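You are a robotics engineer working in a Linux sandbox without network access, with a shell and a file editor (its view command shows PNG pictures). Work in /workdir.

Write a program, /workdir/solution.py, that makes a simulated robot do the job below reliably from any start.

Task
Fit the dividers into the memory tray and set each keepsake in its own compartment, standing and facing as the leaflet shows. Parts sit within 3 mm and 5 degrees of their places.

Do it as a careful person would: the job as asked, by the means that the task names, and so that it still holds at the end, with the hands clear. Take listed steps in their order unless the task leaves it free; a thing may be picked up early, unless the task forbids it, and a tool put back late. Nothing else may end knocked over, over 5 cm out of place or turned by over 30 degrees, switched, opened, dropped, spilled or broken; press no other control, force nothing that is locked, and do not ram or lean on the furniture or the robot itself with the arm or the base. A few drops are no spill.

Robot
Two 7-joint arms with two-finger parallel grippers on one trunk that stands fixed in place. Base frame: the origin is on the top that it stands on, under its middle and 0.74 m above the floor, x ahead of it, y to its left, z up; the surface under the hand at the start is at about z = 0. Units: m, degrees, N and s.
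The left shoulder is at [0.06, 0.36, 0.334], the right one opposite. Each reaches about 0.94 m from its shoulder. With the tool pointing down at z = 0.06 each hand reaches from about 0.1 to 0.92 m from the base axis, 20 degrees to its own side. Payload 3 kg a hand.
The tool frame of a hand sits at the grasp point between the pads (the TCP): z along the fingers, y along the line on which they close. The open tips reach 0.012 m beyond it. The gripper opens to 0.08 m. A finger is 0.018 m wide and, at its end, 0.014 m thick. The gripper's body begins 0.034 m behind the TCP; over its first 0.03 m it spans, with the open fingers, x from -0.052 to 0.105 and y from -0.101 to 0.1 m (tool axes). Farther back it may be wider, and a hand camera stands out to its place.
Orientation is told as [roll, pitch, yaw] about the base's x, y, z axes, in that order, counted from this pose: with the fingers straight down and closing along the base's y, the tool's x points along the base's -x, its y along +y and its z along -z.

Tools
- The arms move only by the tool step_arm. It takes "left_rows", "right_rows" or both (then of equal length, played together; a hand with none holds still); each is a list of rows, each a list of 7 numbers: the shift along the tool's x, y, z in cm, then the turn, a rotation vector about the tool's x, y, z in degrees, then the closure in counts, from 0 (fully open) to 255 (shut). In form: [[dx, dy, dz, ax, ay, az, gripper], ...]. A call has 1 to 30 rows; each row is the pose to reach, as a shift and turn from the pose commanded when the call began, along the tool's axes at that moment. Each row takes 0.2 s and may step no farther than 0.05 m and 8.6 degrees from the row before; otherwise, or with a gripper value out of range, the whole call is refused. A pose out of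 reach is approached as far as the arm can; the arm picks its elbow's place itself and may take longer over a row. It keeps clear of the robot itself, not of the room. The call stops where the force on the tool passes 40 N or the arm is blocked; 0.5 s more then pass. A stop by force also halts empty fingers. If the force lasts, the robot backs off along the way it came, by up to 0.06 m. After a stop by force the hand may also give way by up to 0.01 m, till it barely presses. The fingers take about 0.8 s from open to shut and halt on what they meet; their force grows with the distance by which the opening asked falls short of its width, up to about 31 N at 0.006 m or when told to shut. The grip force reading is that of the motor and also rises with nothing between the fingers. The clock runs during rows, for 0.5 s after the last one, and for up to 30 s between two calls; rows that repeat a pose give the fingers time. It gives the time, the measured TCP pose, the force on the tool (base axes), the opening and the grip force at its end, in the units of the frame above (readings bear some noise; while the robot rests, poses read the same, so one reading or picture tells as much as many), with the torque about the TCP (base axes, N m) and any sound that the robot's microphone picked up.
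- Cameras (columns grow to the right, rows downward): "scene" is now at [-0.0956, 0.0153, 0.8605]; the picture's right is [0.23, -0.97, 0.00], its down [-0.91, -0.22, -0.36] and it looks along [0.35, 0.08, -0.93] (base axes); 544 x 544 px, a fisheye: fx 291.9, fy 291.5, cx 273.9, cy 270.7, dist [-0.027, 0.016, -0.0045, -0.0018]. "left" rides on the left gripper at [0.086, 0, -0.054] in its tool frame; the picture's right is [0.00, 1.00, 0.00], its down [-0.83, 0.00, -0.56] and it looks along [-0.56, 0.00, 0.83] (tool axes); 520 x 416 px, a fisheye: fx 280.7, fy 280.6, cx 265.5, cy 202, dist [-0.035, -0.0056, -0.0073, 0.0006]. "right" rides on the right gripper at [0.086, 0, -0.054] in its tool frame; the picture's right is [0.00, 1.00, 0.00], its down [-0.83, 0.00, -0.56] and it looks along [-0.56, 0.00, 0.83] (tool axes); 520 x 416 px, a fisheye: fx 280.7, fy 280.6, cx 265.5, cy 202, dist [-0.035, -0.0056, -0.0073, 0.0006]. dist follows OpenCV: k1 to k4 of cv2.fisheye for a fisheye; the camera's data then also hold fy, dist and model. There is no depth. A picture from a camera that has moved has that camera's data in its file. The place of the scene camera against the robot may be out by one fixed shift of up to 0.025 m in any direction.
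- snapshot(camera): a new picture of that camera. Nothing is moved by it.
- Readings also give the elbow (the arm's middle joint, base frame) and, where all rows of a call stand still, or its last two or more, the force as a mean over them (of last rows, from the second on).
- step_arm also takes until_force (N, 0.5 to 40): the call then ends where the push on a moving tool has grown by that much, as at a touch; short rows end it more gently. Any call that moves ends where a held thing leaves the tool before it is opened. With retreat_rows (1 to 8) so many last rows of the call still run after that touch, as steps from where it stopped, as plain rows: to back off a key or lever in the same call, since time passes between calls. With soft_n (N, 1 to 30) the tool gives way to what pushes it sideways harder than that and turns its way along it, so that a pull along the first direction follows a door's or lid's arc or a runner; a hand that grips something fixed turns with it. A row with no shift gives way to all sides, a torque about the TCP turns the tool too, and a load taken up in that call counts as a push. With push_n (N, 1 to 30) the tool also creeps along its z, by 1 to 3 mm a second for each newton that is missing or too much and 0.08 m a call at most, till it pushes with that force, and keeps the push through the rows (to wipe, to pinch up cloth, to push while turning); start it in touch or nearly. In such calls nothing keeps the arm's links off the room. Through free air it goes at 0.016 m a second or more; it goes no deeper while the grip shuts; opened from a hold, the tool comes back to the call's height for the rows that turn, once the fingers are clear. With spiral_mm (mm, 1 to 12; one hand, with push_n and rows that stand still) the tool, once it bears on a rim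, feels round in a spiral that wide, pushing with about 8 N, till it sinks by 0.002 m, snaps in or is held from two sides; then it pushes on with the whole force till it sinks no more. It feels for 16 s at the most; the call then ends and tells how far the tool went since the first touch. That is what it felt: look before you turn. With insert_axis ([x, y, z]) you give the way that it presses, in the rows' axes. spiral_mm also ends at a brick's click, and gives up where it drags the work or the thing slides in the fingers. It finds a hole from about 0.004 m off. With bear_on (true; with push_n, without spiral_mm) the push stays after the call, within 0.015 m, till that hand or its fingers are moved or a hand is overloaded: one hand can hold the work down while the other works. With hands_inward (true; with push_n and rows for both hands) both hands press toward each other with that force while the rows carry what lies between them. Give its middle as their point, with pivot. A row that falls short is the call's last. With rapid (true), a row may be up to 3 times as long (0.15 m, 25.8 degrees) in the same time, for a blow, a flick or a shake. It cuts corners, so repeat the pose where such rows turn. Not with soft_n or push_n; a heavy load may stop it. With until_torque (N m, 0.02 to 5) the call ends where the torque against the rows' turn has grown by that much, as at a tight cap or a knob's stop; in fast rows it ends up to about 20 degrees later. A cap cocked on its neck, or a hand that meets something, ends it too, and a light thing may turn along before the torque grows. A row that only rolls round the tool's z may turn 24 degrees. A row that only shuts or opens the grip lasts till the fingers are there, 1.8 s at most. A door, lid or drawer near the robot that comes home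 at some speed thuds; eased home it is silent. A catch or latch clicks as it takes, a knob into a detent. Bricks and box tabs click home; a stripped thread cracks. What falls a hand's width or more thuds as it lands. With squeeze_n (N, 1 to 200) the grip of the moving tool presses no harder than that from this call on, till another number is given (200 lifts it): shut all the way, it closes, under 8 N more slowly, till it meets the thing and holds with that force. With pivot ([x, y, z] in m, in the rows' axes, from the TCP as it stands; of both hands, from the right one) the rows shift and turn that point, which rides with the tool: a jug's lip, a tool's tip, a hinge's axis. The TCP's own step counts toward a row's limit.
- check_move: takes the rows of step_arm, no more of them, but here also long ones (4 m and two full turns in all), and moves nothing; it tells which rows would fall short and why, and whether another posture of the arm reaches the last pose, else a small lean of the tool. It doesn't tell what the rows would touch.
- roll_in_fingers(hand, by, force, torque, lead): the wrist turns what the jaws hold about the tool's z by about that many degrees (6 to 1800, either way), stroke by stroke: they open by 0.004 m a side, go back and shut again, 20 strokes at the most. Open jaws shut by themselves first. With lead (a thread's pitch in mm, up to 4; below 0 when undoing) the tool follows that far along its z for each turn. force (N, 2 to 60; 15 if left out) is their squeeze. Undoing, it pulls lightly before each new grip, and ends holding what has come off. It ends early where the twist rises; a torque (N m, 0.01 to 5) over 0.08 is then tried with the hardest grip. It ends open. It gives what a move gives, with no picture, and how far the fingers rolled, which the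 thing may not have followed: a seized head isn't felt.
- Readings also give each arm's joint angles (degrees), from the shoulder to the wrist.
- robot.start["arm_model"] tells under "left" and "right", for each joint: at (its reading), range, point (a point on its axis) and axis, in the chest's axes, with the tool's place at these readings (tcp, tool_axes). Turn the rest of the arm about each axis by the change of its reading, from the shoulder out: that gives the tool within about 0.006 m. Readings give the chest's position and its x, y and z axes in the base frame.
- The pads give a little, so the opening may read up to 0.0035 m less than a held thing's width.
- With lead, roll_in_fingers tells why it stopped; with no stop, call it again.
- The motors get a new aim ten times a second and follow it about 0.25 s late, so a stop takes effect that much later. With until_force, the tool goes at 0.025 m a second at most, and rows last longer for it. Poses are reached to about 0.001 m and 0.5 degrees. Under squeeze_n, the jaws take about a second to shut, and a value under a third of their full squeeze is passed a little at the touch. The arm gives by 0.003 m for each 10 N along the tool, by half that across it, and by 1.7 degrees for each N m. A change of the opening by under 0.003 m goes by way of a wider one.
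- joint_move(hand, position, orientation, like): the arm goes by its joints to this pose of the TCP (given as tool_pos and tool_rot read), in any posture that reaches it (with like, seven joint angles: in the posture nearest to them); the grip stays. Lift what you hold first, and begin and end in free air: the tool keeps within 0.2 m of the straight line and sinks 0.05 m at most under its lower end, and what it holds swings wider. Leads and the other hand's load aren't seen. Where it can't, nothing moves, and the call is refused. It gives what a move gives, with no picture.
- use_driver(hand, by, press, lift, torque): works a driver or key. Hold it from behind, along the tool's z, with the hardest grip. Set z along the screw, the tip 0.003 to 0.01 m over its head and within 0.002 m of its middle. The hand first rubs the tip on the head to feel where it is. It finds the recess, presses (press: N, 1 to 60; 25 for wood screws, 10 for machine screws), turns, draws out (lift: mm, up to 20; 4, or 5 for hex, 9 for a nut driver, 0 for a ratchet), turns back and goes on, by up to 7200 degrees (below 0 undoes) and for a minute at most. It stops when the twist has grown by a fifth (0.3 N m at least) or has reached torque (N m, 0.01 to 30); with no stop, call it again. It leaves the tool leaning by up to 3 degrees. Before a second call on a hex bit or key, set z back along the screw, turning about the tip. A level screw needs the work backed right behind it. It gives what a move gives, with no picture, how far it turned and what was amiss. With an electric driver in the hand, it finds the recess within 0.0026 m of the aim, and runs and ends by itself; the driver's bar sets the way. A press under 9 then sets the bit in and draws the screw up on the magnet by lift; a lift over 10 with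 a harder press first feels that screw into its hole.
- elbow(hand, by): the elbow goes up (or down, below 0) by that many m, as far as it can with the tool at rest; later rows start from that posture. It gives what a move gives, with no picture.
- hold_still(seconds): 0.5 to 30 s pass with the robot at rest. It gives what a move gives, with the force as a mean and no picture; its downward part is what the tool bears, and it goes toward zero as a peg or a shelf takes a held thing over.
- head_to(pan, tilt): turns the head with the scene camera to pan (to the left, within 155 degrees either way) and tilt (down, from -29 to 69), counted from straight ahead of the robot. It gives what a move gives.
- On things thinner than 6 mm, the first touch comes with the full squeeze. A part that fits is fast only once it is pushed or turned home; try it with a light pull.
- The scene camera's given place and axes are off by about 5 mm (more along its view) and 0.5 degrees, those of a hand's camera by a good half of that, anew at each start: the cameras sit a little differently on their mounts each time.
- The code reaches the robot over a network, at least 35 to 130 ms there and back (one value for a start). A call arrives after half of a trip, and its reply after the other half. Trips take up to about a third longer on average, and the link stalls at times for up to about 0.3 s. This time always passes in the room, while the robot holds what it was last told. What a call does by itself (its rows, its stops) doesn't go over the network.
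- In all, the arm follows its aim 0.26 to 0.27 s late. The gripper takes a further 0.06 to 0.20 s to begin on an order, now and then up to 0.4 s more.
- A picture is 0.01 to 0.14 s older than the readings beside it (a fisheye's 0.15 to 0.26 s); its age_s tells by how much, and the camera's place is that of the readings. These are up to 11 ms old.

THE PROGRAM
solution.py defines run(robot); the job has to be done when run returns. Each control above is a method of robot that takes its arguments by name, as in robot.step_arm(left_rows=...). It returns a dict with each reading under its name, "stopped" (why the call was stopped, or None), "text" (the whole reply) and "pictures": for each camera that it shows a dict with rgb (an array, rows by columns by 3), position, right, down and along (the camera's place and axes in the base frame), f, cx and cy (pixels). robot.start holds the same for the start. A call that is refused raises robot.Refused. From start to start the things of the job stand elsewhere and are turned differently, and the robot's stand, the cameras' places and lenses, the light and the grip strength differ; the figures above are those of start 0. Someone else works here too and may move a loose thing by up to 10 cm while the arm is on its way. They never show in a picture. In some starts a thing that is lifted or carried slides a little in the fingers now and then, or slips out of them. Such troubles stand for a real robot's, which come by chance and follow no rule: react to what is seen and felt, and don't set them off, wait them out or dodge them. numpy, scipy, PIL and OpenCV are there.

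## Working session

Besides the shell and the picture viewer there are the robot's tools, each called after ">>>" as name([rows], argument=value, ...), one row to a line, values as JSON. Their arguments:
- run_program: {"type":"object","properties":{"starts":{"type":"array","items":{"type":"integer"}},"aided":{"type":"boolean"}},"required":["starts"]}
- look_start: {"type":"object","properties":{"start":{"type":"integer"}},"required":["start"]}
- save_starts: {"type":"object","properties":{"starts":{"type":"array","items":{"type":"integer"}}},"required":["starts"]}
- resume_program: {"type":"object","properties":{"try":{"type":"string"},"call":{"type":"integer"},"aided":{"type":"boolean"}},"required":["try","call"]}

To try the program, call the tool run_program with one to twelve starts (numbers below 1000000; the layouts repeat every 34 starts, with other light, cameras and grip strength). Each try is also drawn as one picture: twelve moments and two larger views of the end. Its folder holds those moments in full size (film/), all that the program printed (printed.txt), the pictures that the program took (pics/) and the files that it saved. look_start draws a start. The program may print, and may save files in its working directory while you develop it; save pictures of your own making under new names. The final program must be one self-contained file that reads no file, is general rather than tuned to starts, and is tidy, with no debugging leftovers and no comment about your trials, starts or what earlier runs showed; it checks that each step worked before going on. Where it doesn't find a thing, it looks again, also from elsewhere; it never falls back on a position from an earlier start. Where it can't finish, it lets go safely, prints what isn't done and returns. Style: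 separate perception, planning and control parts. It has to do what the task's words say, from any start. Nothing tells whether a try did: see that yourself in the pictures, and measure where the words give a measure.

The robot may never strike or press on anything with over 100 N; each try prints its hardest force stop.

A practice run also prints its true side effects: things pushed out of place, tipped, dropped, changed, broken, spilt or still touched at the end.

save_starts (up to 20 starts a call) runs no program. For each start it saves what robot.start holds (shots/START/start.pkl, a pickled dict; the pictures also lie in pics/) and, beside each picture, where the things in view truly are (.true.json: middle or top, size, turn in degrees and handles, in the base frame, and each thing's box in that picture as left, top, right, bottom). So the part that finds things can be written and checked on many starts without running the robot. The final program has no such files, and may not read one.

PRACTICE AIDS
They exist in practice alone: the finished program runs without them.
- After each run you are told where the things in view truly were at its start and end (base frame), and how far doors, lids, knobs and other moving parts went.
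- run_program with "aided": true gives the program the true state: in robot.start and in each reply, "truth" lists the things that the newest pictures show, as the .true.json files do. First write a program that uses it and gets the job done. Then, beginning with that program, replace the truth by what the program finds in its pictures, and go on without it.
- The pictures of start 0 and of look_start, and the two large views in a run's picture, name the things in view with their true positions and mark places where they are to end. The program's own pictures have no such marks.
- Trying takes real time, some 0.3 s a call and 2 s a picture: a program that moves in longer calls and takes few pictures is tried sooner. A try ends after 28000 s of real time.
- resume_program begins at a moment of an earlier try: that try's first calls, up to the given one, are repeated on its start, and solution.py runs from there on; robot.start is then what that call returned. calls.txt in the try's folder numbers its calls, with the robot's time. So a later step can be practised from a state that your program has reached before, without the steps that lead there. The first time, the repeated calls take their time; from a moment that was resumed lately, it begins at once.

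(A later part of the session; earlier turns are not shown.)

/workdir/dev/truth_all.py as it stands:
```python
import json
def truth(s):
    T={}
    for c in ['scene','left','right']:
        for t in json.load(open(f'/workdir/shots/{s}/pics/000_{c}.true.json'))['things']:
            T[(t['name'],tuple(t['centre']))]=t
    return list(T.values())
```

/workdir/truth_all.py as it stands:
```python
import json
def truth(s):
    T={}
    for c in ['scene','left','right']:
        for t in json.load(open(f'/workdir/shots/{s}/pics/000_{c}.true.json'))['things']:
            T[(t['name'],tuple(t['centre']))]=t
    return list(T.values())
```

```bash
cd /workdir; cat src/d_planning.py
```

```text
# ======================================================================================
# Planning
# ======================================================================================

HOVER = 0.075       # over a grip or a place: the hand's camera has it in the middle of its picture
HEADROOM = 0.06     # all that lies on the table is lower than this
WALL_GAP = np.array([0.0, 0.14])   # walls may stand this near to the mat, behind it and at its sides
BODY_GAP = 0.035    # kept from the robot's own body, of which BODY_SLACK may be given up at a stop
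BODY_SLACK = 0.025
STRICTNESS = 3.0    # so much more does it count if the gripper gives up some of that gap
WORK_CENTRE = np.array([0.35, 0.0, 0.0])
PICK_GAP, RELEASE_GAP = 0.008, 0.002   # between each open finger and the thing
NUDGE_OPENING = 0.008
CORNER_LEANS = (0, -15, 15, -22, -29, 30, -35, 42, 50, 56)   # for reaching in beside the robot's body
JOINT_WEIGHT = np.array([1.5, 1.5, 1, 1, 0.7, 0.7, 0.3]) / 180


def other(hand):
    return HANDS[1 - HANDS.index(hand)]


def effort(start, goal):
    return np.linalg.norm((goal - start) * JOINT_WEIGHT, axis=-1)


def distances(a, b):
    """From each point of one set to each of another."""
    squares = (a ** 2).sum(axis=-1)[..., None] + (b ** 2).sum(axis=-1)[..., None, :] - 2 * a @ np.swapaxes(b, -1, -2)
    return np.sqrt(squares.clip(0))


class Space:
    """The room that one arm has, with the other arm at rest and perhaps a load in the hand."""

    def __init__(self, scene, hand, other_joints=PARKED, load=None):
        self.scene, self.hand = scene, hand
        self.other = ball_centres(link_frames(other(hand), other_joints))
        self.loaded = load is not None
        self.points = np.vstack([(0, 0, TIP), *([load] if self.loaded else [])])
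        self.radii = np.concatenate([BALL_RADIUS, np.full(len(self.points), 0.004)])
        self.links = np.concatenate([BALL_LINK, np.full(len(self.points), 6)])
        self.gripper = np.arange(len(self.radii)) >= len(BALL_RADIUS) - GRIPPER_BALLS

    def gaps(self, joints, low=False):
        """Gaps to each kind of obstacle in each posture, that to the robot's body first.

        A low gripper is among the things on the table, where hand_gap checks it instead.
        """
        frames = link_frames(self.hand, joints)
        centres = np.concatenate([ball_centres(frames), carried(frames[-1], self.points)], axis=1)
        x, y, z = np.moveaxis(centres, -1, 0)
        near, far = self.scene.table.low - WALL_GAP, self.scene.table.high + WALL_GAP
        inner = self.links < 4
        own = distances(centres, centres[:, inner]) - self.radii[inner]
        own[:, self.links[:, None] - self.links[inner] < 3] = 1
        column = np.where(self.links > 3, own[..., self.links[inner] < 2].min(axis=-1), 1)
        body = np.minimum((distances(centres, self.other) - BALL_RADIUS).min(axis=-1), column) - BODY_GAP
        body += (STRICTNESS - 1) * np.minimum(body - self.radii, 0) * self.gripper * (self.radii > 0.01)
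        fixed = [body, own.min(axis=-1), np.min([far[0] - x, far[1] - y, y - near[1]], axis=0)]
        loose = [z - HEADROOM, STAND.distance(centres) - 0.005]
        deep = (z - self.radii < HEADROOM) & ~self.gripper & (self.links > 1)
        if low and deep.any():
            loose[0][deep] = np.min([z[deep], *(solid.distance(apply(inverse(frame), centres[deep]))
                                                for solid, frame in self.scene.solids())], axis=0) - 0.005
        if self.scene.leaflet.pose is not None:
            loose.append(LEAFLET.distance(apply(inverse(self.scene.leaflet.pose), centres)) - 0.012)
        moving = self.links > 1
        gaps = [(gap - self.radii)[:, moving].min(axis=1) for gap in fixed]
        gaps += [(gap - self.radii)[:, moving & ~(self.gripper & low)].min(axis=1) for gap in loose]
        return np.array([*gaps, *([-frames[-1][:, 2, 2] - 0.4] * self.loaded)]).T

    def options(self, tool, low=False):
        """Clear postures for a pose of the tool, and how awkward each is."""
        joints = postures(self.hand, tool)
        room = np.minimum(joints - JOINT_LOW, JOINT_HIGH - joints)
        costs = (3 * np.exp(-room / 12).sum(axis=1) + (np.abs(joints[:, [2, 4]]) / 110).sum(axis=1) ** 2
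                 + np.maximum(np.abs(joints[:, 0]) - 90, 0) / 45 + np.exp((35 - joints[:, 3]) / 12)
                 + 0.7 * np.exp(-(joints[:, 5] / 12) ** 2))
        best = np.argsort(costs)[:100:2]
        if not len(best):
            return joints, costs
        gaps = self.gaps(joints[best], low)
        clear = (gaps[:, 0] > -BODY_SLACK) & (gaps[:, 1:].min(axis=1) > 0)
        return joints[best][clear], costs[best][clear] + 1.2 * np.exp(-gaps[clear].min(axis=1) / 0.015)

    def hovering(self, hover, lows, low_costs):
        """The cost and the posture of hovering such that one of the low postures is near."""
        highs, high_costs = self.options(hover)
        change = np.abs(lows[:, None] - highs).max(axis=-1)
        costs = np.where(change < 40, (low_costs[:, None] + high_costs) / 2 + change / 60, np.inf).min(axis=0)
        return (costs.min(), highs[costs.argmin()]) if np.isfinite(costs).any() else (np.inf, None)

    def path(self, start, goal, seed=0):
        """Postures between which the joints can move evenly, from start to goal; None if there are none."""
        least = np.minimum(self.gaps(np.array([start, goal])).min(axis=0), 0) - 1e-6

        def free(a, b):
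            return np.all(self.gaps(np.linspace(a, b, 2 + int(np.abs(b - a).max() / 3))) >= least)

        if free(start, goal):
            return [goal]
        random = np.random.default_rng(seed)
        nodes = random.uniform([-150, -80, -60, 50, -30, -15, -200], [150, 60, 60, 165, 30, 15, 110], (560, 7))
        nodes[:, 5] += 180 - nodes[:, 1] - nodes[:, 3]
        nodes[:200] = np.linspace(start, goal, 200) + random.normal(0, 16, (200, 7))
        nodes[200:260] = np.repeat([start, goal], 30, axis=0) + random.normal(0, 8, (60, 7))
        for end, rise, inward in product((start, goal), (0.06, 0.14, 0.22), (0, 0.1)):
            tool = tool_at(self.hand, end)
            above = postures(self.hand, raised(pose(inward * unit(WORK_CENTRE - tool[:3, 3]) * [1, 1, 0]) @ tool, rise))
            nodes = np.vstack([nodes, above[np.argsort(effort(end, above))[:12:4]]])
        nodes = nodes[np.all((nodes > JOINT_LOW + 8) & (nodes < JOINT_HIGH - 8), axis=1)]
        nodes = np.vstack([start, goal, nodes[self.gaps(nodes).min(axis=1) > 0.005]])
        lengths = effort(nodes[:, None], nodes) ** 1.3 + 0.15
        known_free = set()
        for _ in range(600):
            distance, previous = dijkstra(lengths, indices=1, return_predecessors=True)
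            if np.isinf(distance[0]):
                break
            route = [0]
            while route[-1] != 1:
                route.append(previous[route[-1]])
            for edge in zip(route, route[1:]):
                if edge not in known_free and not free(*nodes[list(edge)]):
                    lengths[edge] = lengths[edge[::-1]] = 0
                    break
                known_free.add(edge)
            else:
                return list(nodes[route[1:]])
        return None


def gap_between(pieces, obstacles, enough=0.02):
    """The least gap between two lists of (solid, pose) pairs."""
    gap = enough
    for (piece, frame), (solid, place) in product(pieces, obstacles):
        if np.linalg.norm(frame[:3, 3] - place[:3, 3]) > piece.reach + solid.reach + gap:
            continue
        relative = inverse(place) @ frame
        corners = apply(relative, piece.corners)
        if np.all(corners.min(axis=0) < solid.high + gap) and np.all(corners.max(axis=0) > solid.low - gap):
            for body, points in ((solid, apply(relative, piece.edge_points)),
                                 (piece, apply(inverse(relative), solid.edge_points))):
                close = np.all((points > body.low - gap) & (points < body.high + gap), axis=1)
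                gap = body.distance(points[close]).min(initial=gap)
    return gap


def hand_gap(tool, opening, obstacles):
    """How far the fingers and the palm are from the table, the stand and (solid, pose) pairs."""
    pieces = [(PALM, tool), *((finger, tool @ pose((0, side * opening / 2, 0))) for side, finger in FINGERS.items())]
    lowest = min(apply(frame, piece.corners)[:, 2].min() for piece, frame in pieces)
    return gap_between(pieces, [*obstacles, (STAND, np.eye(4))], min(lowest, 0.02))


def column_gap(tool):
    """How far the gripper is from the feet and the columns of the arms."""
    balls, fixed = LINK_BALLS[-1][-GRIPPER_BALLS:], BALL_LINK < 1
    feet = np.vstack([ball_centres(link_frames(hand, PARKED))[fixed] for hand in HANDS])
    return (distances(apply(tool, balls[:, :3]), feet) - np.tile(BALL_RADIUS[fixed], 2) - balls[:, 3:]).min()


def hold_of(grip, lean=0):
    """The tool's pose in the frame of the thing that it holds."""
    centred = pose((-0.75 * TIP * np.sin(np.radians(lean)), 0, 0), turn("y", lean))
    return flat_pose(grip.x * MM, grip.y * MM, grip.angle, grip.tips * MM + TIP) @ DOWN @ centred


def rough_grips(part):
    """Grips off the middle or askew, which will do to fetch a keepsake out of a corner."""
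    tips, ticks, grips = part.grips[0].tips, np.arange(-24, 24.1, 0.4), []
    points = np.array(list(product(ticks, ticks, (tips + 1, tips + 8))))
    section = points[part.solid.distance(points * MM) < 0]
    for angle, slide in product(range(0, part.period, 15), (0, -7, 7, -13, 13)):
        along, across, _ = (section @ turn("z", angle)).T
        under, beside = (np.abs(along - slide) < reach for reach in (PAD_WIDTH / 2, PAD_WIDTH / 2 + 3))
        if not under.any():
            continue
        low, high = across[under].min(), across[under].max()
        slope = max(low - across[beside].min(), across[beside].max() - high) / 3
        one, two = (along[under & (np.abs(across - side) < 0.5)] for side in (low, high))
        skew = max(one.min() - two.max(), two.min() - one.max(), 0) / (high - low)
        if slope < 0.5 and skew < 0.45:
            x, y, _ = turn("z", angle) @ (slide, (low + high) / 2, 0)
            cost = 3 * (slope + skew) + abs(slide) / 8
            grips += [Grip(high - low, tips + higher, angle, x, y, cost + higher / 5) for higher in (0, 3.5)]
    return grips


def load_of(solid, held):
    """Points that outline a held solid, in the tool's frame."""
    return apply(held, np.vstack([solid.corners[::max(len(solid.corners) // 8, 1)],
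                                  np.linspace(solid.low, solid.high, 9)]))


def viewpoint(point, distance, yaw, lean=0):
    """A pose of the tool from which its camera looks at a point."""
    axes = turn("z", yaw) @ DOWN[:3, :3] @ turn("y", lean)
    return pose(point - axes @ (CAMERA_PLACE + distance * CAMERA_AXIS), axes)


@dataclass
class Stop:
    """One end of a transfer: the thing's pose there, and the tool's pose and posture over it."""
    cost: float
    frame: np.ndarray
    hover: np.ndarray
    joints: np.ndarray
    opening: float
    lift: float = 0.0    # how far over its place the thing is let go, for the fingers to have room


@dataclass
class Transfer:
    cost: float
    part: Part
    hand: str
    grip: Grip
    hold: np.ndarray
    pick: Stop
    place: Stop
    final: bool = True


class Planner:
    """Chooses the hand, the grip and the postures for moving a part."""

    def __init__(self, scene):
        self.scene = scene
        self.refused = []    # (hand, tool pose) that the robot would not reach

    def is_refused(self, hand, tool):
        return any(hand == which and np.all(np.less(difference(tool, known), (0.006, 6)))
                   for which, known in self.refused)

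    def _stop(self, part, hand, hold, frame, opening, room, lift=0.0):
        """The stop with the handiest hover from which the way down is clear, or None."""
        tool, obstacles = raised(frame @ hold, lift), self.scene.solids(part)
        if self.is_refused(hand, tool):
            return None
        space = Space(self.scene, hand, load=load_of(part.solid, inverse(hold)))
        lows = space.options(tool, low=True)
        if not len(lows[0]):
            return None
        gate = raised(frame @ hold, self.gate_height(part, frame, hold))
        back, inward = -tool[:3, 2] * [1, 1, 0], unit((WORK_CENTRE - tool[:3, 3]) * [1, 1, 0])
        for aside in (0, 0.04, 0.08):
            hover = pose(HOVER * back + aside * inward) @ raised(frame @ hold, HOVER)
            cost, joints = space.hovering(hover, *lows)
            if joints is not None and not self.is_refused(hand, hover):
                way = [pose(share * (hover - gate)[:3, 3]) @ gate for share in (0, 0.2, 0.4, 0.7)]
                least = min(min(hand_gap(step, opening, obstacles), self.load_gap(part, step @ inverse(hold)))
                            for step in way)
                if least > 1.5 * MM:
                    cost += aside / 0.06 + 2 * np.exp(-min(room, least) / 0.003) + lift / 0.008
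                    return Stop(cost, frame, hover, joints, opening, lift)
        return None

    def load_gap(self, part, frame):
        return gap_between([(part.solid, frame)], [*self.scene.solids(part), (STAND, np.eye(4))], 0.01)

    def gate_height(self, part, frame, hold):
        """How far to rise straight up for the fingers to clear the thing, or the thing its surroundings."""
        height = apply(frame, part.solid.corners)[:, 2].max() - (frame @ hold)[2, 3] + TIP + 0.009
        in_tray = self.scene.in_tray(frame[:3, 3], -part.solid.radius / 2)
        return max(height, (RIM + 8) * MM - frame[2, 3]) if in_tray else height

    def pick_stop(self, part, hand, grip, hold, frame):
        if column_gap(frame @ hold) < BODY_GAP - BODY_SLACK / STRICTNESS:
            return None
        for gap in (PICK_GAP, PICK_GAP / 2, PICK_GAP / 3):
            opening = grip.width * MM + 2 * gap
            room = hand_gap(frame @ hold, opening, self.scene.solids(part))
            if room > 1.5 * MM:
                return self._stop(part, hand, hold, frame, opening, room * gap / PICK_GAP)
        return None

    def place_stop(self, part, hand, grip, hold, frame):
        opening = grip.width * MM + 2 * RELEASE_GAP
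        lift, room = self.release_lift(part, frame @ hold, opening)
        return None if lift is None else self._stop(part, hand, hold, frame, opening, room + 0.002, lift)

    def release_lift(self, part, tool, opening):
        """How far the tool must stay over a pose for the fingers to open there, and their room then."""
        lift, obstacles = 0.0, self.scene.solids(part)
        while lift < (0.001 if part.is_divider else 0.022):
            room = hand_gap(raised(tool, lift), opening, obstacles)
            if room > 1.0 * MM:
                return lift, room
            lift += max(1.05 * MM - room, 1.0 * MM)
        return None, 0.0

    def transfers(self, part, origin, destinations, grips, leans, bound=np.inf):
        """The best way to move the part from one pose to any of some others, if it costs less than the bound."""
        best = None
        for grip, lean, hand in sorted(product(grips, leans, HANDS), key=lambda way: way[0].cost + abs(way[1]) / 15):
            hold, base = hold_of(grip, lean), grip.cost + abs(lean) / 15
            if base + 1.5 > bound:
                break
            picks = [stop for frame in part.alike(origin) if (stop := self.pick_stop(part, hand, grip, hold, frame))
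                     and base + stop.cost < bound]
            places = [stop for frame in (destinations if picks else ())
                      if (stop := self.place_stop(part, hand, grip, hold, frame))]
            for pick, place in product(picks, places):
                cost = base + pick.cost + place.cost + effort(pick.joints, place.joints)
                if cost < bound:
                    best, bound = Transfer(cost, part, hand, grip, hold, pick, place), cost
        return best

    def free_spots(self, part):
        """Places on the table with room round them, the handiest first."""
        points = np.array(list(product(np.arange(0.14, 0.56, 0.04), np.arange(-0.4, 0.41, 0.04), [0.01])))
        room = np.min([solid.distance(apply(inverse(frame), points))
                       for solid, frame in [*self.scene.solids(part), (STAND, np.eye(4))]], axis=0)
        good = (room > part.solid.radius + 0.025) & self.scene.table.holds(points, 0.06)
        awkward = np.linalg.norm(points - WORK_CENTRE, axis=1) - 2 * np.minimum(room, part.solid.radius + 0.06)
        return points[good][np.argsort(awkward[good])]

    def direct(self, part, origin):
        targets = part.alike(self.scene.target(part))
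        upright = self.transfers(part, origin, targets, part.grips, (0,))
        if upright and upright.cost < 9:
            return upright
        return self.transfers(part, origin, targets, part.grips, (-15, 15, -30, 30),
                              upright.cost if upright else np.inf) or upright

    def staging(self, part, bound=np.inf):
        """A transfer to a free spot from which the part can go straight to its place."""
        for grips in [part.grips] if part.is_divider else [part.grips, rough_grips(part)]:
            for spot in self.free_spots(part)[::3][:4]:
                frames = [flat_pose(*spot[:2], yaw) for yaw in range(0, 360, 45)]
                move = self.transfers(part, part.pose, frames, grips, CORNER_LEANS, bound)
                if move is None:
                    break
                if self.direct(part, move.place.frame):
                    return replace(move, final=False)
        return None

    def next_move(self, part):
        """A transfer of the part to its place, or else to a better spot, or else of a neighbour out of its way."""
        direct = self.direct(part, part.pose)
        if direct and (direct.cost < 15 or part.is_divider):
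            return direct
        move = self.staging(part, direct.cost - 3 if direct else np.inf) or direct
        neighbours = {np.linalg.norm(loose.pose[:3, 3] - part.pose[:3, 3]): loose for loose in self.scene.loose()
                      if loose is not part and loose.pose is not None}
        for distance in sorted(neighbours):
            if move is None and distance < 0.16:
                move = self.staging(neighbours[distance])
        return move

    def nudging(self, part, joints):
        """The hand, its hold and its stop for pressing on the top of a part that stands in its compartment."""
        ways = []
        for lean in (0, -15, 15, -30, 30):
            for hand, angle in product(HANDS, range(0, 360, 45)):
                hold = hold_of(Grip(0, part.solid.high[2] / MM, angle), lean)
                room = hand_gap(part.pose @ hold, NUDGE_OPENING, self.scene.solids(part))
                if room > 3 * MM and (stop := self._stop(part, hand, hold, part.pose, NUDGE_OPENING, room)):
                    ways.append((stop.cost + abs(lean) / 10 + effort(joints[hand], stop.joints), hand, hold, stop))
            if ways and min(way[0] for way in ways) < 5:
                break
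        return min(ways, key=lambda way: way[0])[1:] if ways else None

    def viewing(self, hand, tools, start):
        """The handiest of these poses of the tool with its posture, as (cost, pose, posture)."""
        best = np.inf, None, None
        for tool in tools:
            joints, costs = Space(self.scene, hand).options(tool)
            if len(joints) and not self.is_refused(hand, tool):
                costs = costs + effort(start, joints)
                best = min(best, (costs.min(), tool, joints[costs.argmin()]), key=lambda option: option[0])
        return best
```

```bash
cd /workdir; cat src/e_control.py src/f_task.py
```

```text
# ======================================================================================
# Control
# ======================================================================================

class Setback(Exception):
    """A step didn't go as it should."""


class Slipped(Setback):
    """What the hand held has left it."""


class Bumped(Setback):
    """The arm has met something where it should have been free."""


JOINT_STRIDE = np.array([45, 35, 45, 45, 60, 60, 170])   # the most that one move by joints may cover
FINEST_SHIFT, FINEST_TURN = 1 * MM, 0.5                  # the steps in which the tool moves
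SHUT = 255
EMPTY = 1.2 * MM   # shut fingers that are no wider hold nothing


class Arms:
    """Moves the robot and keeps its latest readings."""

    def __init__(self, robot):
        self.robot, self.readings = robot, dict(robot.start)
        self.closure = dict.fromkeys(HANDS, 0)
        self.aim = {hand: self.tool(hand) for hand in HANDS}   # the pose that rows count from
        self.carrying = set()

    def call(self, control, **arguments):
        try:
            reply = getattr(self.robot, control)(**arguments)
        except self.robot.Refused as refusal:
            raise Setback(f"{control} was refused: {refusal}") from refusal
        self.readings.update(reply)
        return reply

    def tool(self, hand):
        axes = Rotation.from_euler("xyz", self.readings[f"{hand}_tool_rot"], degrees=True).as_matrix()
        return pose(self.readings[f"{hand}_tool_pos"], axes) @ DOWN

    def joints(self, hand):
        return np.array(self.readings[f"{hand}_joint angles"])

    def opening(self, hand):
        return self.readings[f"{hand}_grip_width"]

    def torque(self, hand):
        return np.array(self.readings[f"{hand}_moment"])

    def picture(self, camera):
        return self.call("snapshot", camera=camera)["pictures"][camera]

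    def wait(self, seconds):
        self.call("hold_still", seconds=seconds)

    def _moved(self, hand, reply, aim):
        """Notes where a move ended, and that the fingers still hold their load; tells whether it was stopped."""
        stopped = bool(reply["stopped"])
        if stopped: print("   stop:", reply["stopped"][:110])  # dbg
        if stopped and hand in self.carrying:
            self.wait(0.5)
        self.aim[hand] = self.tool(hand) if stopped else aim
        if hand in self.carrying and self.opening(hand) < EMPTY:
            self.carrying.remove(hand)
            raise Slipped("it slipped out of the fingers")
        return stopped

    def _rows(self, hand, poses):
        shifts = [inverse(self.aim[hand]) @ frame for frame in poses]
        return {f"{hand}_rows": [[*map(float, shift[:3, 3] * 100), *map(float, rotation_vector(shift)),
                                  self.closure[hand]] for shift in shifts]}

    def line(self, hand, target, step=0.03):
        """Poses along the straight way to the target."""
        shift = inverse(self.aim[hand]) @ target
        vector = np.array([*shift[:3, 3], *np.radians(rotation_vector(shift))])
        distance, angle = difference(self.aim[hand], target)
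        count = int(np.clip(np.ceil(max(distance / step, angle / 7)), 1, 27))
        return [self.aim[hand] @ twist(vector * (k + 1) / count) for k in range(count)]

    def follow(self, hand, poses, **guards):
        """Goes through the poses; tells whether the tool was stopped on the way."""
        return self._moved(hand, self.call("step_arm", **self._rows(hand, poses), **guards), poses[-1])

    def move(self, hand, target, step=0.03, **guards):
        return self.follow(hand, self.line(hand, target, step), **guards)

    def glide(self, hand, target, step=0.03):
        """Goes straight to a pose in free air and comes to rest."""
        if self.follow(hand, [*self.line(hand, target, step), target, target]):
            raise Bumped("the hand was stopped in free air")

    def feel(self, hand, target, step, force):
        """Goes toward a pose till the tool meets something; a touch counts only if it is felt twice."""
        return all(self.move(hand, target, pace, until_force=force) for pace in (step, step / 2))

    def trim(self, hand, target, point=(0, 0, 0)):
        """Corrects the tool by whole steps, till a point of it is as near as can be to where the target has it."""
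        miss = inverse(self.tool(hand)) @ target
        angles = FINEST_TURN * np.round(rotation_vector(miss) / FINEST_TURN)
        rotation = Rotation.from_rotvec(angles, degrees=True).as_matrix()
        shift = FINEST_SHIFT * np.round((apply(miss, point) - rotation @ point) / FINEST_SHIFT)
        if np.linalg.norm(shift) > 0.012 or np.linalg.norm(angles) > 5:
            raise Setback("the hand didn't get where it was sent")
        if angles.any() or shift.any():
            self.glide(hand, self.aim[hand] @ pose(shift, rotation))
        self.aim[hand] = target

    def settle(self, hand, target, point=(0, 0, 0)):
        self.glide(hand, target)
        self.trim(hand, target, point)

    def can_reach(self, hand, target):
        reply = self.call("check_move", **self._rows(hand, self.line(hand, target)))
        return not any("fall short" in key for key in reply)

    def preset(self, hand, opening):
        """Sets the opening for the rows to come."""
        self.closure[hand] = int(round(SHUT * (1 - min(opening / FULL_OPENING, 1))))

    def release(self, hand, opening):
        self.carrying.discard(hand)
        self.preset(hand, opening)
        self.follow(hand, [self.aim[hand]])

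    def grip(self, hand):
        """Shuts the fingers, and gives the width at which they halt."""
        self.release(hand, 0)
        if self.opening(hand) > EMPTY:
            self.carrying.add(hand)
        return self.opening(hand)

    def _stride(self, hand, joints):
        """Goes to a posture that is near: by the joints, or by rows where the robot declines that."""
        tools = tool_at(hand, np.linspace(self.joints(hand), joints, 28)[1:])
        angles = Rotation.from_matrix((tools[-1] @ DOWN)[:3, :3]).as_euler("xyz", degrees=True)
        try:
            reply = self.call("joint_move", hand=hand, position=tools[-1][:3, 3].tolist(),
                              orientation=angles.tolist(), like=joints.tolist())
        except Setback:
            print("   joint_move refused", self.joints(hand), joints.round())  # dbg
            return self.follow(hand, tools)
        return self._moved(hand, reply, tools[-1])

    def travel(self, hand, path):
        """Goes through a list of postures."""
        for goal in path:
            start = self.joints(hand)
            strides = int(np.ceil(np.max((np.abs(goal - start) - 2) / JOINT_STRIDE)))
            for joints in np.linspace(start, goal, strides + 1)[1:]:
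                if self._stride(hand, joints):
                    raise Bumped(f"the {hand} arm met something on its way")
                astray = ball_centres(link_frames(hand, self.joints(hand))) - ball_centres(link_frames(hand, joints))
                if np.linalg.norm(astray, axis=1).max() > 0.04:
                    self.aim[hand] = self.tool(hand)
                    raise Setback(f"the {hand} arm didn't get where it was sent")


class Pilot:
    """Takes the arms about on planned paths, and gets views from the cameras."""

    def __init__(self, arms, scene, planner):
        self.arms, self.scene, self.planner = arms, scene, planner
        self.cameras = {name: Camera() for name in ("scene", *HANDS)}

    def look(self, name):
        picture = self.arms.picture(name)
        balls = body_balls({hand: self.arms.joints(hand) for hand in HANDS}, looking=name)
        hand = (self.arms.tool(name), self.arms.opening(name)) if name in HANDS else ()
        return View(picture, self.cameras[name], self.scene.table, balls, *hand)

    def travel(self, hand, joints, load=None):
        for tries_left in (2, 1, 0):
            space = Space(self.scene, hand, self.arms.joints(other(hand)), load)
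            path = space.path(self.arms.joints(hand), joints, seed=tries_left)
            try:
                if path is None:
                    raise Setback(f"there is no clear way for the {hand} arm")
                return self.arms.travel(hand, path)
            except Setback as setback:
                print("   travel:", setback)  # dbg
                if isinstance(setback, (Slipped, Bumped)) or not tries_left:
                    raise

    def park(self, hand):
        if np.abs(self.arms.joints(hand) - PARKED).max() > 5:
            self.travel(hand, PARKED)

    def go(self, hand, joints, tool, load=None):
        """Takes the tool to a pose, with the other arm out of the way; a pose that fails isn't planned again."""
        self.park(other(hand))
        try:
            self.travel(hand, joints, load)
            self.arms.glide(hand, tool)
        except Setback as setback:
            if not isinstance(setback, Slipped):
                self.planner.refused.append((hand, tool))
            raise

    def rise(self, hand):
        """Draws the hand up from among the things on the table."""
        tool = self.arms.tool(hand)
        height = HEADROOM + 0.04 - tool[2, 3]
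        if height > 0:
            self.arms.aim[hand] = tool
            self.arms.move(hand, raised(tool, height), 0.006, until_force=15)

    def overview(self):
        for hand in HANDS:
            self.park(hand)
        return self.look("scene")

    def view_of(self, point, distance, yaws, hands, leans=(0,)):
        """A view of a point from the handiest of these hands and headings; None if there is none."""
        tools = [viewpoint(point, distance, yaw, lean) for yaw, lean in product(yaws, leans)]
        for _ in range(3):
            (cost, tool, joints), hand = min(((self.planner.viewing(hand, tools, self.arms.joints(hand)), hand)
                                              for hand in hands), key=lambda option: option[0][0])
            if cost > 7:
                break
            try:
                self.go(hand, joints, tool)
                return self.look(hand)
            except Setback as setback:
                print("   view:", setback)  # dbg
                if isinstance(setback, Bumped):
                    break
        return None


# ======================================================================================
# The job
# ======================================================================================

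ALL_ROUND = range(-180, 180, 30)


class Lookout:
    """Finds things, by looking from wherever it takes."""

    def __init__(self, pilot):
        self.pilot, self.scene = pilot, pilot.scene

    def calibrate(self, hand):
        """Measures the tray and the mount of the hand's camera from several sides."""
        tray = self.scene.tray
        views = [self.pilot.view_of(apply(tray.pose, np.array([x, y, RIM]) * MM), 0.24,
                                    range(heading - 60, heading + 61, 20), [hand], [lean])
                 for x, y, heading, lean in ((60, 45, -70, 0), (-60, 45, 0, -25), (-60, -45, 70, 0), (60, -45, 0, 0))]
        views = [view for view in views if view]
        seen = self.scene.sweep(views[0], tray, tray.pose[:3, 3], 0.05, [yaw_of(tray.pose)])
        tray.pose, share = fit_edges(views, TRAY, seen.pose, self.scene.solids(tray),
                                     reaches=(9, 6, 4, 2.5, 2), calibrate=True)
        print(hand, len(views), "calibrated", round(share, 2), tray.pose[:2, 3], round(yaw_of(tray.pose), 2), views[0].camera.mount_error[:3, 3] * 1000, rotation_vector(views[0].camera.mount_error))  # dbg

    def take_stock(self):
        scene = self.scene
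        self.pilot.arms.call("head_to", pan=0, tilt=69)
        view = self.pilot.overview()
        scene.table = view.table = measure_table(view)
        scene.find_furniture(view)
        for hand in HANDS:
            self.calibrate(hand)
        scene.align_head(view)
        scene.table = view.table = measure_table(view)
        measured = scene.tray.pose
        scene.find_furniture(view)
        scene.tray.pose = measured
        scene.find_dividers(view)
        scene.survey(view)

    def find(self, part):
        """Looks for a part from the head, and then with the hands wherever the head can't see."""
        view = self.pilot.overview()
        self.scene.survey(view)
        unseen = self.scene.table.points(0.03)
        unseen = unseen[~self.scene.in_sight(view, unseen)]
        while part.pose is None and len(unseen):
            point = unseen[np.linalg.norm(unseen - WORK_CENTRE, axis=1).argmin()]
            view = self.pilot.view_of(point, 0.25, ALL_ROUND, HANDS, (0, 25))
            done = np.linalg.norm(unseen - point, axis=1) < 0.04
            if view:
                self.scene.survey(view)
                done |= self.scene.in_sight(view, unseen)
            unseen = unseen[~done]
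        if part.pose is None:
            raise Setback("it is nowhere to be seen")


class Fitter:
    """Carries out one transfer: picks the part up, and sets it down or fits it."""

    def __init__(self, pilot, move):
        self.pilot, self.arms, self.scene, self.planner = pilot, pilot.arms, pilot.scene, pilot.planner
        self.move, self.part, self.hand = move, move.part, move.hand
        self.held = None

    def _aim_at_part(self, reach, leeway):
        """Looks at the part; gives its pose if it lies as planned, within the leeway."""
        part, planned = self.part, self.move.pick.frame
        view = self.pilot.look(self.hand)
        if not self.scene.confirm(view, part, reach):
            part.pose = None
            self.scene.survey(view)
            raise Setback("it isn't where it was")
        frame = part.turned_like(part.pose, planned)
        distance, angle = difference(frame, planned)
        if distance > leeway or angle > 25:
            raise Setback("it has been moved")
        return frame

    def pick(self):
        move, hand, arms = self.move, self.hand, self.arms
        arms.preset(hand, move.pick.opening)
        self.pilot.go(hand, move.pick.joints, move.pick.hover)
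        frame = self._aim_at_part(0.025, 0.025)
        height = self.planner.gate_height(self.part, frame, move.hold)
        self._check_reach(frame @ move.hold)
        arms.glide(hand, raised(frame @ move.hold, height))
        frame = self._aim_at_part(0.004, 0.03)
        tool = frame @ move.hold
        arms.settle(hand, raised(tool, height))
        if arms.move(hand, tool, 0.005, until_force=6):
            raise Setback("the fingers met something on the way down")
        width = arms.grip(hand)
        print("  gripped", width, move.grip.width, ((inverse(tool) @ arms.tool(hand))[:3, 3] * 1000).round(1))  # dbg
        if width < EMPTY or abs(width - move.grip.width * MM) > 0.006:
            arms.release(hand, move.pick.opening)
            raise Setback("the fingers didn't close on it")
        self.held = Held(self.pilot.look(hand), self.part, frame, move.hold, self.scene.solids(self.part))
        self.part.pose = None
        arms.move(hand, raised(tool, height), 0.005)
        arms.glide(hand, move.pick.hover)

    def _check_reach(self, tool):
        if not self.arms.can_reach(self.hand, tool):
            self.planner.refused.append((self.hand, tool))
            raise Setback("the arm can't reach there")

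    def _sight(self):
        """Measures the part in the fingers and the tray under it; gives the pose that the part is to take."""
        part, scene, move = self.part, self.scene, self.move
        view = self.pilot.look(self.hand)
        if move.final and not scene.follow_tray(view, (part.solid, view.tool @ self.held.pose)):
            raise Setback("the tray isn't where it was")
        if not self.held.measure(view, scene.solids()):
            raise Setback("it can't be made out in the fingers")
        seat = scene.target(part) if move.final else move.place.frame
        return part.turned_like(seat, view.tool @ self.held.pose)

    def place(self):
        move, part, hand, arms = self.move, self.part, self.hand, self.arms
        self.pilot.go(hand, move.place.joints, move.place.hover, load_of(part.solid, self.held.pose))
        seat = self._sight()
        self._check_reach(raised(seat @ inverse(self.held.pose), move.place.lift))
        seat = self._insert(seat) if part.is_divider and move.final else self._lower(seat)
        arms.release(hand, move.place.opening)
        print("  released", arms.opening(hand))  # dbg
        part.pose = seat
        arms.move(hand, raised(arms.aim[hand], self.planner.gate_height(part, seat, move.hold)), 0.005)
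        arms.glide(hand, move.place.hover)

    def _lower(self, seat):
        """Brings the part down over its seat, as far as the fingers have room."""
        move, part, hand, arms = self.move, self.part, self.hand, self.arms
        arms.glide(hand, raised(seat @ inverse(self.held.pose), (RIM - FLOOR + 8) * MM))
        for _ in range(2):
            seat = self._sight()
            tool = seat @ inverse(self.held.pose)
            lift, _ = self.planner.release_lift(part, tool, move.place.opening)
            if lift is None:
                raise Setback("there is no room to let go")
            over = raised(tool, max(lift, 0.004))
            if arms.move(hand, over, 0.004, until_force=6):
                raise Setback("it met something on the way down")
            arms.trim(hand, over, self.held.pose[:3, 3])
        stopped = lift < 0.004 and arms.move(hand, raised(tool, lift if lift else -0.002), 0.001, until_force=4)
        print("  down", round(lift, 4), stopped, ((inverse(seat) @ arms.tool(hand) @ self.held.pose)[:3, 3] * 1000).round(1))  # dbg
        return seat

    def _insert(self, seat):
        """Lets a divider into its slots, one end after the other, and slides it home."""
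        arms, hand, half = self.arms, self.hand, self.part.solid.high[0]
        clear, entered, lead = RIM - FLOOR + 4, RIM - FLOOR - 4, 8
        sides = [[0, 0.9, -0.9, 1.8, -1.8] for _ in range(2)]   # how far aside to try each end, mm

        def tool_for(near, far, along=0.0):
            ends = np.array([(along - half / MM, sides[0][0], near), (along + half / MM, sides[1][0], far)]) * MM
            _, aside, up = np.degrees(unit(ends[1] - ends[0]))
            return seat @ pose(ends.mean(axis=0), turn("z", aside) @ turn("y", -up)) @ inverse(self.held.pose)

        def report(tag):  # dbg
            now = inverse(seat) @ arms.tool(hand) @ self.held.pose  # dbg
            ends = apply(now, [(-half, 0, 0), (half, 0, 0)]) - [(-half, 0, 0), (half, 0, 0)]  # dbg
            print("  ", tag, (ends * 1000).round(1).ravel(), (np.array(arms.readings[hand + "_force"]) @ seat[:3, :3]).round(1), (arms.torque(hand) @ seat[:3, :3]).round(2))  # dbg

        def enters(end, start, goal):
            arms.settle(hand, start, apply(self.held.pose, ((2 * end - 1) * half, 0, 0)))
            report("over")  # dbg
            stopped = arms.move(hand, goal, 0.001, until_force=8)
            report("in")  # dbg
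            if stopped or abs(arms.torque(hand) @ seat[:3, 1]) > 0.1:
                sides[end].pop(0)
                arms.move(hand, raised(arms.aim[hand], 0.015), 0.003)
                return False
            return True

        while all(sides):
            arms.glide(hand, tool_for(clear + 2, clear + 2 + lead))
            seat = self._sight()
            if (enters(0, tool_for(clear, clear + lead, 1), tool_for(entered, entered + lead, 1))
                    and enters(1, tool_for(entered, entered + lead), tool_for(entered, entered))):
                break
        else:
            raise Setback("it doesn't find its slots")
        for along, aside in ((0, 0), (1, 0), (-1, 0), (0, 1), (0, -1)):
            aside = pose(seat[:3, :3] @ (along * MM, aside * MM, 0))
            arms.move(hand, aside @ tool_for(-3, -3), 0.0015, until_force=8)
            report("home")  # dbg
            height = (inverse(seat) @ arms.tool(hand) @ self.held.pose)[2, 3]
            if height < 0.004:
                break
            arms.move(hand, aside @ raised(tool_for(0, 0), min(height + 0.003, entered * MM)), 0.002)
        return seat


class Job:
    """The leaflet's steps, each checked before the next."""

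    def __init__(self, robot):
        self.arms, self.scene = Arms(robot), Scene()
        self.planner = Planner(self.scene)
        self.pilot = Pilot(self.arms, self.scene, self.planner)
        self.lookout = Lookout(self.pilot)

    def check(self, part, hand):
        scene, heading = self.scene, yaw_of(self.arms.tool(hand) @ DOWN)
        if part.is_divider:
            view = self.pilot.view_of(apply(part.pose, part.solid.centre), 0.24,
                                      [heading + more for more in (-55, -40, 40, 55)], [hand])
        else:
            view = self.pilot.look(hand)
        scene.follow_tray(view)
        share = scene.examine(view, part)
        error = inverse(scene.target(part)) @ part.turned_like(part.pose, scene.target(part))
        print("  error", (error[:3, 3] * 1000).round(1), rotation_vector(error).round(1), round(share, 2))  # dbg
        part.fitted = True
        if part.is_divider:
            part.pose = scene.target(part)

    def advance(self, part):
        """Makes one move toward getting the part into its place."""
        if part.pose is None:
            self.lookout.find(part)
        move = self.planner.next_move(part)
        if move is None:
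            raise Setback("no hand can get at it")
        print(move.part.name, move.hand, round(move.cost, 1), move.final, move.grip, round(tilt_of(move.hold @ DOWN)))  # dbg
        fitter = Fitter(self.pilot, move)
        try:
            fitter.pick()
            fitter.place()
        except Setback as setback:
            print("SETBACK", type(setback).__name__, setback)  # dbg
            if isinstance(setback, Slipped) or move.hand in self.arms.carrying:
                self.arms.wait(1)
                self.pilot.look(move.hand)
                self.arms.release(move.hand, move.pick.opening)
                self.pilot.rise(move.hand)
                self.pilot.look(move.hand)
            self.pilot.rise(move.hand)
            return
        if move.final:
            self.check(move.part, move.hand)

    def run(self):
        self.lookout.take_stock()
        for part in self.scene.parts:
            for _ in range(5):
                if part.fitted:
                    break
                try:
                    self.advance(part)
                except Setback as setback:
                    print("GIVEUP", part.name, setback)  # dbg
                    break
        self.pilot.overview()
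        print("not done:", [part.name for part in self.scene.parts if not part.fitted])


def run(robot):
    Job(robot).run()
```

View /workdir/start0/pics/000_scene.png

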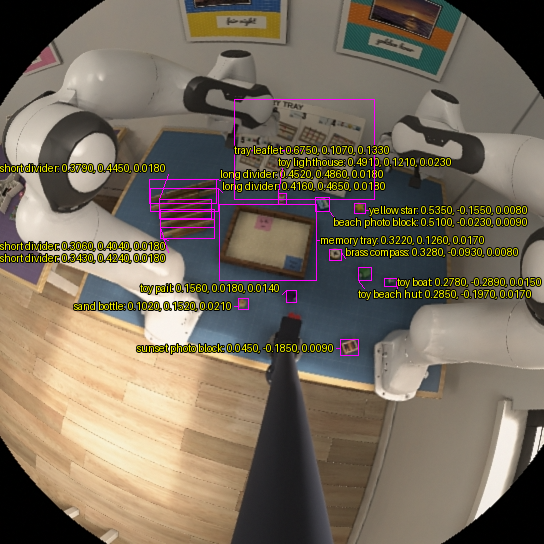

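```bash
cd /workdir; cat build.sh dev/wrap.py dev/load.py; ls dev runs; ls runs/019_start22
```

```text
#!/bin/sh
cd /workdir
if [ "$1" = final ]; then cat src/*.py | grep -v '# dbg$' > solution.py; else cat src/*.py dev/wrap.py $1 > solution.py; fi
python -m py_compile solution.py


import pickle as _pk, time as _tm, traceback as _tb
np.set_printoptions(suppress=True, linewidth=200, precision=4)
_run = run
class _Rec:
    def __init__(s, r):
        s._r = r; s.start = r.start; s.Refused = r.Refused; s.log = [("start", {}, dict(r.start))]; s.t = {}
    def __getattr__(s, n):
        def f(**k):
            t = _tm.time()
            try:
                r = getattr(s._r, n)(**k)
            except s.Refused as e:
                s.log.append((n, k, "refused: " + str(e))); raise
            s.t[n] = s.t.get(n, 0) + _tm.time() - t
            s.log.append((n, k, dict(r))); return r
        return f
def run(robot):
    import builtins
    rec = _Rec(robot); t = _tm.time(); lines = []
    globals()["print"] = lambda *a: lines.append(f"[{len(rec.log) - 1}] " + " ".join(map(str, a)))
    look = Pilot.look
    def noted(job, name):
        view = look(job, name); sc = job.scene; c = view.camera
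        rec.log[-1][2]["belief"] = dict(name=name, table=(sc.table.low, sc.table.high), camera=(c.mount_error.copy(), c.shift.copy(), c.tint.copy()),
            poses=[t.pose for t in (sc.tray, sc.holder, sc.leaflet, *sc.parts)], fitted=[p.fitted for p in sc.parts])
        return view
    Pilot.look = noted
    try:
        _run(rec)
    except Exception:
        lines.append(_tb.format_exc()); builtins.print(lines[-1][-600:])
    _pk.dump(rec.log, open("rec.pkl", "wb")); open("notes.txt", "w").write("\n".join(lines) + "\n")
    builtins.print(lines[-1][-200:], "| real", round(_tm.time() - t), {k: round(v) for k, v in rec.t.items()})
import pickle,sys,time,glob,os,json
sys.path.insert(0,'/workdir/dev')
for f in sorted(glob.glob('/workdir/src/*.py')): exec(compile(open(f).read(),f,'exec'))
from cam import save,tile
from truth_all import truth
np.set_printoptions(suppress=True,linewidth=160,precision=4)
SH={'memory tray':TRAY,'long divider':LONG_DIVIDER,'short divider':SHORT_DIVIDER,'beach photo block':BEACH_PHOTO,'yellow star':STAR,'toy lighthouse':LIGHTHOUSE,'toy boat':BOAT,'brass compass':COMPASS,'toy beach hut':HUT,'sand bottle':BOTTLE,'sunset photo block':SUNSET_PHOTO,'toy pail':PAIL,'heart keepsake':HEART,'tray leaflet':LEAFLET,'divider holder':HOLDER}
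SYM={'yellow star':72,'toy lighthouse':1,'toy boat':180,'brass compass':90,'toy beach hut':180,'sand bottle':1,'toy pail':1,'long divider':180,'short divider':180,'divider holder':180}
def tpose(t): return flat_pose(*t['centre'][:2],t['yaw'],t['foot_top_z'][0])
def toolof(st,h): return pose(st[h+'_tool_pos'],Rotation.from_euler('xyz',st[h+'_tool_rot'],degrees=True).as_matrix()@np.diag([-1.,1,-1]))
NOB=np.zeros((0,4))
def overlay(v,items,crop=None,zoom=3,gain=1.3,scene=()):
    im=np.clip(v.rgb*gain,0,255).astype(np.uint8)
    o=np.zeros(2)
    if crop is not None:
        c,r=crop; c=v.project(np.array(c)).round().astype(int); o=c-r
        im=cv2.copyMakeBorder(im,400,400,400,400,0)[max(0,o[1]+400):o[1]+400+2*r,max(0,o[0]+400):o[0]+400+2*r]
        if im.shape[:2]!=(2*r,2*r): im=np.zeros((2*r,2*r,3),np.uint8)
    im=cv2.resize(im,None,fx=zoom,fy=zoom,interpolation=cv2.INTER_CUBIC)
    for k,(s,f) in enumerate(items):
        ol=Outline(v,s,f,list(scene)); P=ol.points[ol.match(f,2)[1]]
        for p in v.project(apply(f,P)): cv2.circle(im,tuple((((p-o+.5)*zoom-.5)*16).astype(int)),11,[(0,255,0),(255,0,255)][k%2],-1,cv2.LINE_AA,4)
    return im
def balls_of(st,own=None): return body_balls({h:st[h+'_joint angles'] for h in HANDS},own)
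def draw(v,items,zoom=2,gain=1.2):
    im=cv2.resize(np.clip(v.rgb*gain,0,255).astype(np.uint8),None,fx=zoom,fy=zoom,interpolation=cv2.INTER_CUBIC)
    for s,f in items:
        for p in v.project(apply(f,s.edge_points)): cv2.circle(im,tuple((((p+.5)*zoom-.5)*16).astype(int)),7,(0,255,0),-1,cv2.LINE_AA,4)
    return im
NAMES={'beach photo':'beach photo block','star':'yellow star','lighthouse':'toy lighthouse','boat':'toy boat','compass':'brass compass','heart':'heart keepsake','beach hut':'toy beach hut','sand bottle':'sand bottle','sunset photo':'sunset photo block','pail':'toy pail','long divider':'long divider','short divider':'short divider','tray':'memory tray','leaflet':'tray leaflet'}
def rec(run):
    f=glob.glob(f'/workdir/runs/{int(run):03d}_*/rec.pkl')[0]; return pickle.load(open(f,'rb'))
def snaps(L): return [i for i,(n,k,r) in enumerate(L) if n=='snapshot']
def at(L,i):
    """scene and view as they were at snapshot i"""
    n,k,r=L[i]; name=k['camera']; sc=Scene(); cam=Camera()
    b=r.get('belief')
    if b:
        sc.table=Table(*b['table']); cam=Camera(*b['camera'])
        for t,p in zip((sc.tray,sc.holder,sc.leaflet,*sc.parts),b['poses']): t.pose=p
        for p,f in zip(sc.parts,b['fitted']): p.fitted=f
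    st={}
    for _,_,q in L[:i+1]:
        if isinstance(q,dict): st.update(q)
    hand=(toolof(st,name),st[name+'_grip_width']) if name in HANDS else ()
    return sc,View(r['pictures'][name],cam,sc.table,balls_of(st,name),*hand)
def pics(L,idx,n=3,name='m',gain=1.2):
    ims=[]
    for i in idx:
        im=np.clip(list(L[i][2]['pictures'].values())[0]['rgb']*gain,0,255).astype(np.uint8)
        im=cv2.resize(im,(520,416)).copy(); cv2.putText(im,str(i),(5,15),0,0.5,(255,255,0)); ims.append(im)
    save(name,tile(ims,n))
def recs(pat):
    return [(os.path.basename(os.path.dirname(f)),pickle.load(open(f,'rb'))) for f in sorted(glob.glob(f'/workdir/runs/{pat}*/rec.pkl'))]
def truth_at(L,i):
    return L[i][2].get('truth') or []
def true_error(part,t,tray):
    """error of a truth entry against the part's place: x,y,z mm in the place's frame, yaw"""
    P=flat_pose(*tray['centre'][:2],tray['yaw'])@part.place
    T=flat_pose(*t['centre'][:2],t['yaw'],t['foot_top_z'][0])@pose((0,-0.0019 if part.name=='star' else 0,0))
    e=inverse(P)@T
    return e[:3,3]*1000,(0 if part.period==ROUND else wrap(yaw_of(e),part.period)),t.get('tilt',0)
def judge(T):
    tray=[t for t in T if t['name']=='memory tray'][0]; out=[]
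    for p in leaflet_steps():
        c=[true_error(p,t,tray) for t in T if t['name']==NAMES[p.name]]
        if not c: out.append(p.name[:7]+' ?'); continue
        e,y,tl=min(c,key=lambda q:np.linalg.norm(q[0]))
        bad=np.hypot(*e[:2])>2.6 or abs(y)>4.4 or abs(e[2])>1.5 or tl>3
        out.append(('!!' if bad else '')+f"{p.name[:7]} {e[0]:.1f},{e[1]:.1f}"+(f",z{e[2]:.0f}" if abs(e[2])>.6 else '')+(f" {y:.0f}°" if abs(y)>.9 else '')+(f" t{tl}" if tl else ''))
    return ' | '.join(out)
dev:
cam.py
kin0.py
load.py
paint0.py
percep0.py
src_v1
t_bias.py
t_bundle.py
t_cam.py
t_cell.py
t_drop.py
t_exam.py
t_furn.py
t_hand.py
t_ik.py
t_look.py
t_paint.py
t_plan.py
t_probe.py
t_see.py
t_seq.py
t_shape.py
t_shape2.py
t_slide.py
t_surv.py
t_table.py
t_top.py
t_tray.py
t_wall.py
truth_all.py
wrap.py
x1.py
x10.py
x11.py
x12.py
x13.py
x2.py
x3.py
x4.py
x5.py
x6.py
x7.py
x8.py
x9.py
xlib.py

runs:
003_start0
004_start0
005_start0
006_start0
007_start0
008_start0
009_start18
010_start8
011_start8
012_start8
013_start18
013_start22
013_start31
013_start33
014_start0
015_start0
016_start0
016_start1
016_start5
017_start0
017_start5
018_start0
019_start22
calls.txt
film
film.png
notes.txt
pics
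printed.txt
rec.pkl
solution.py
```

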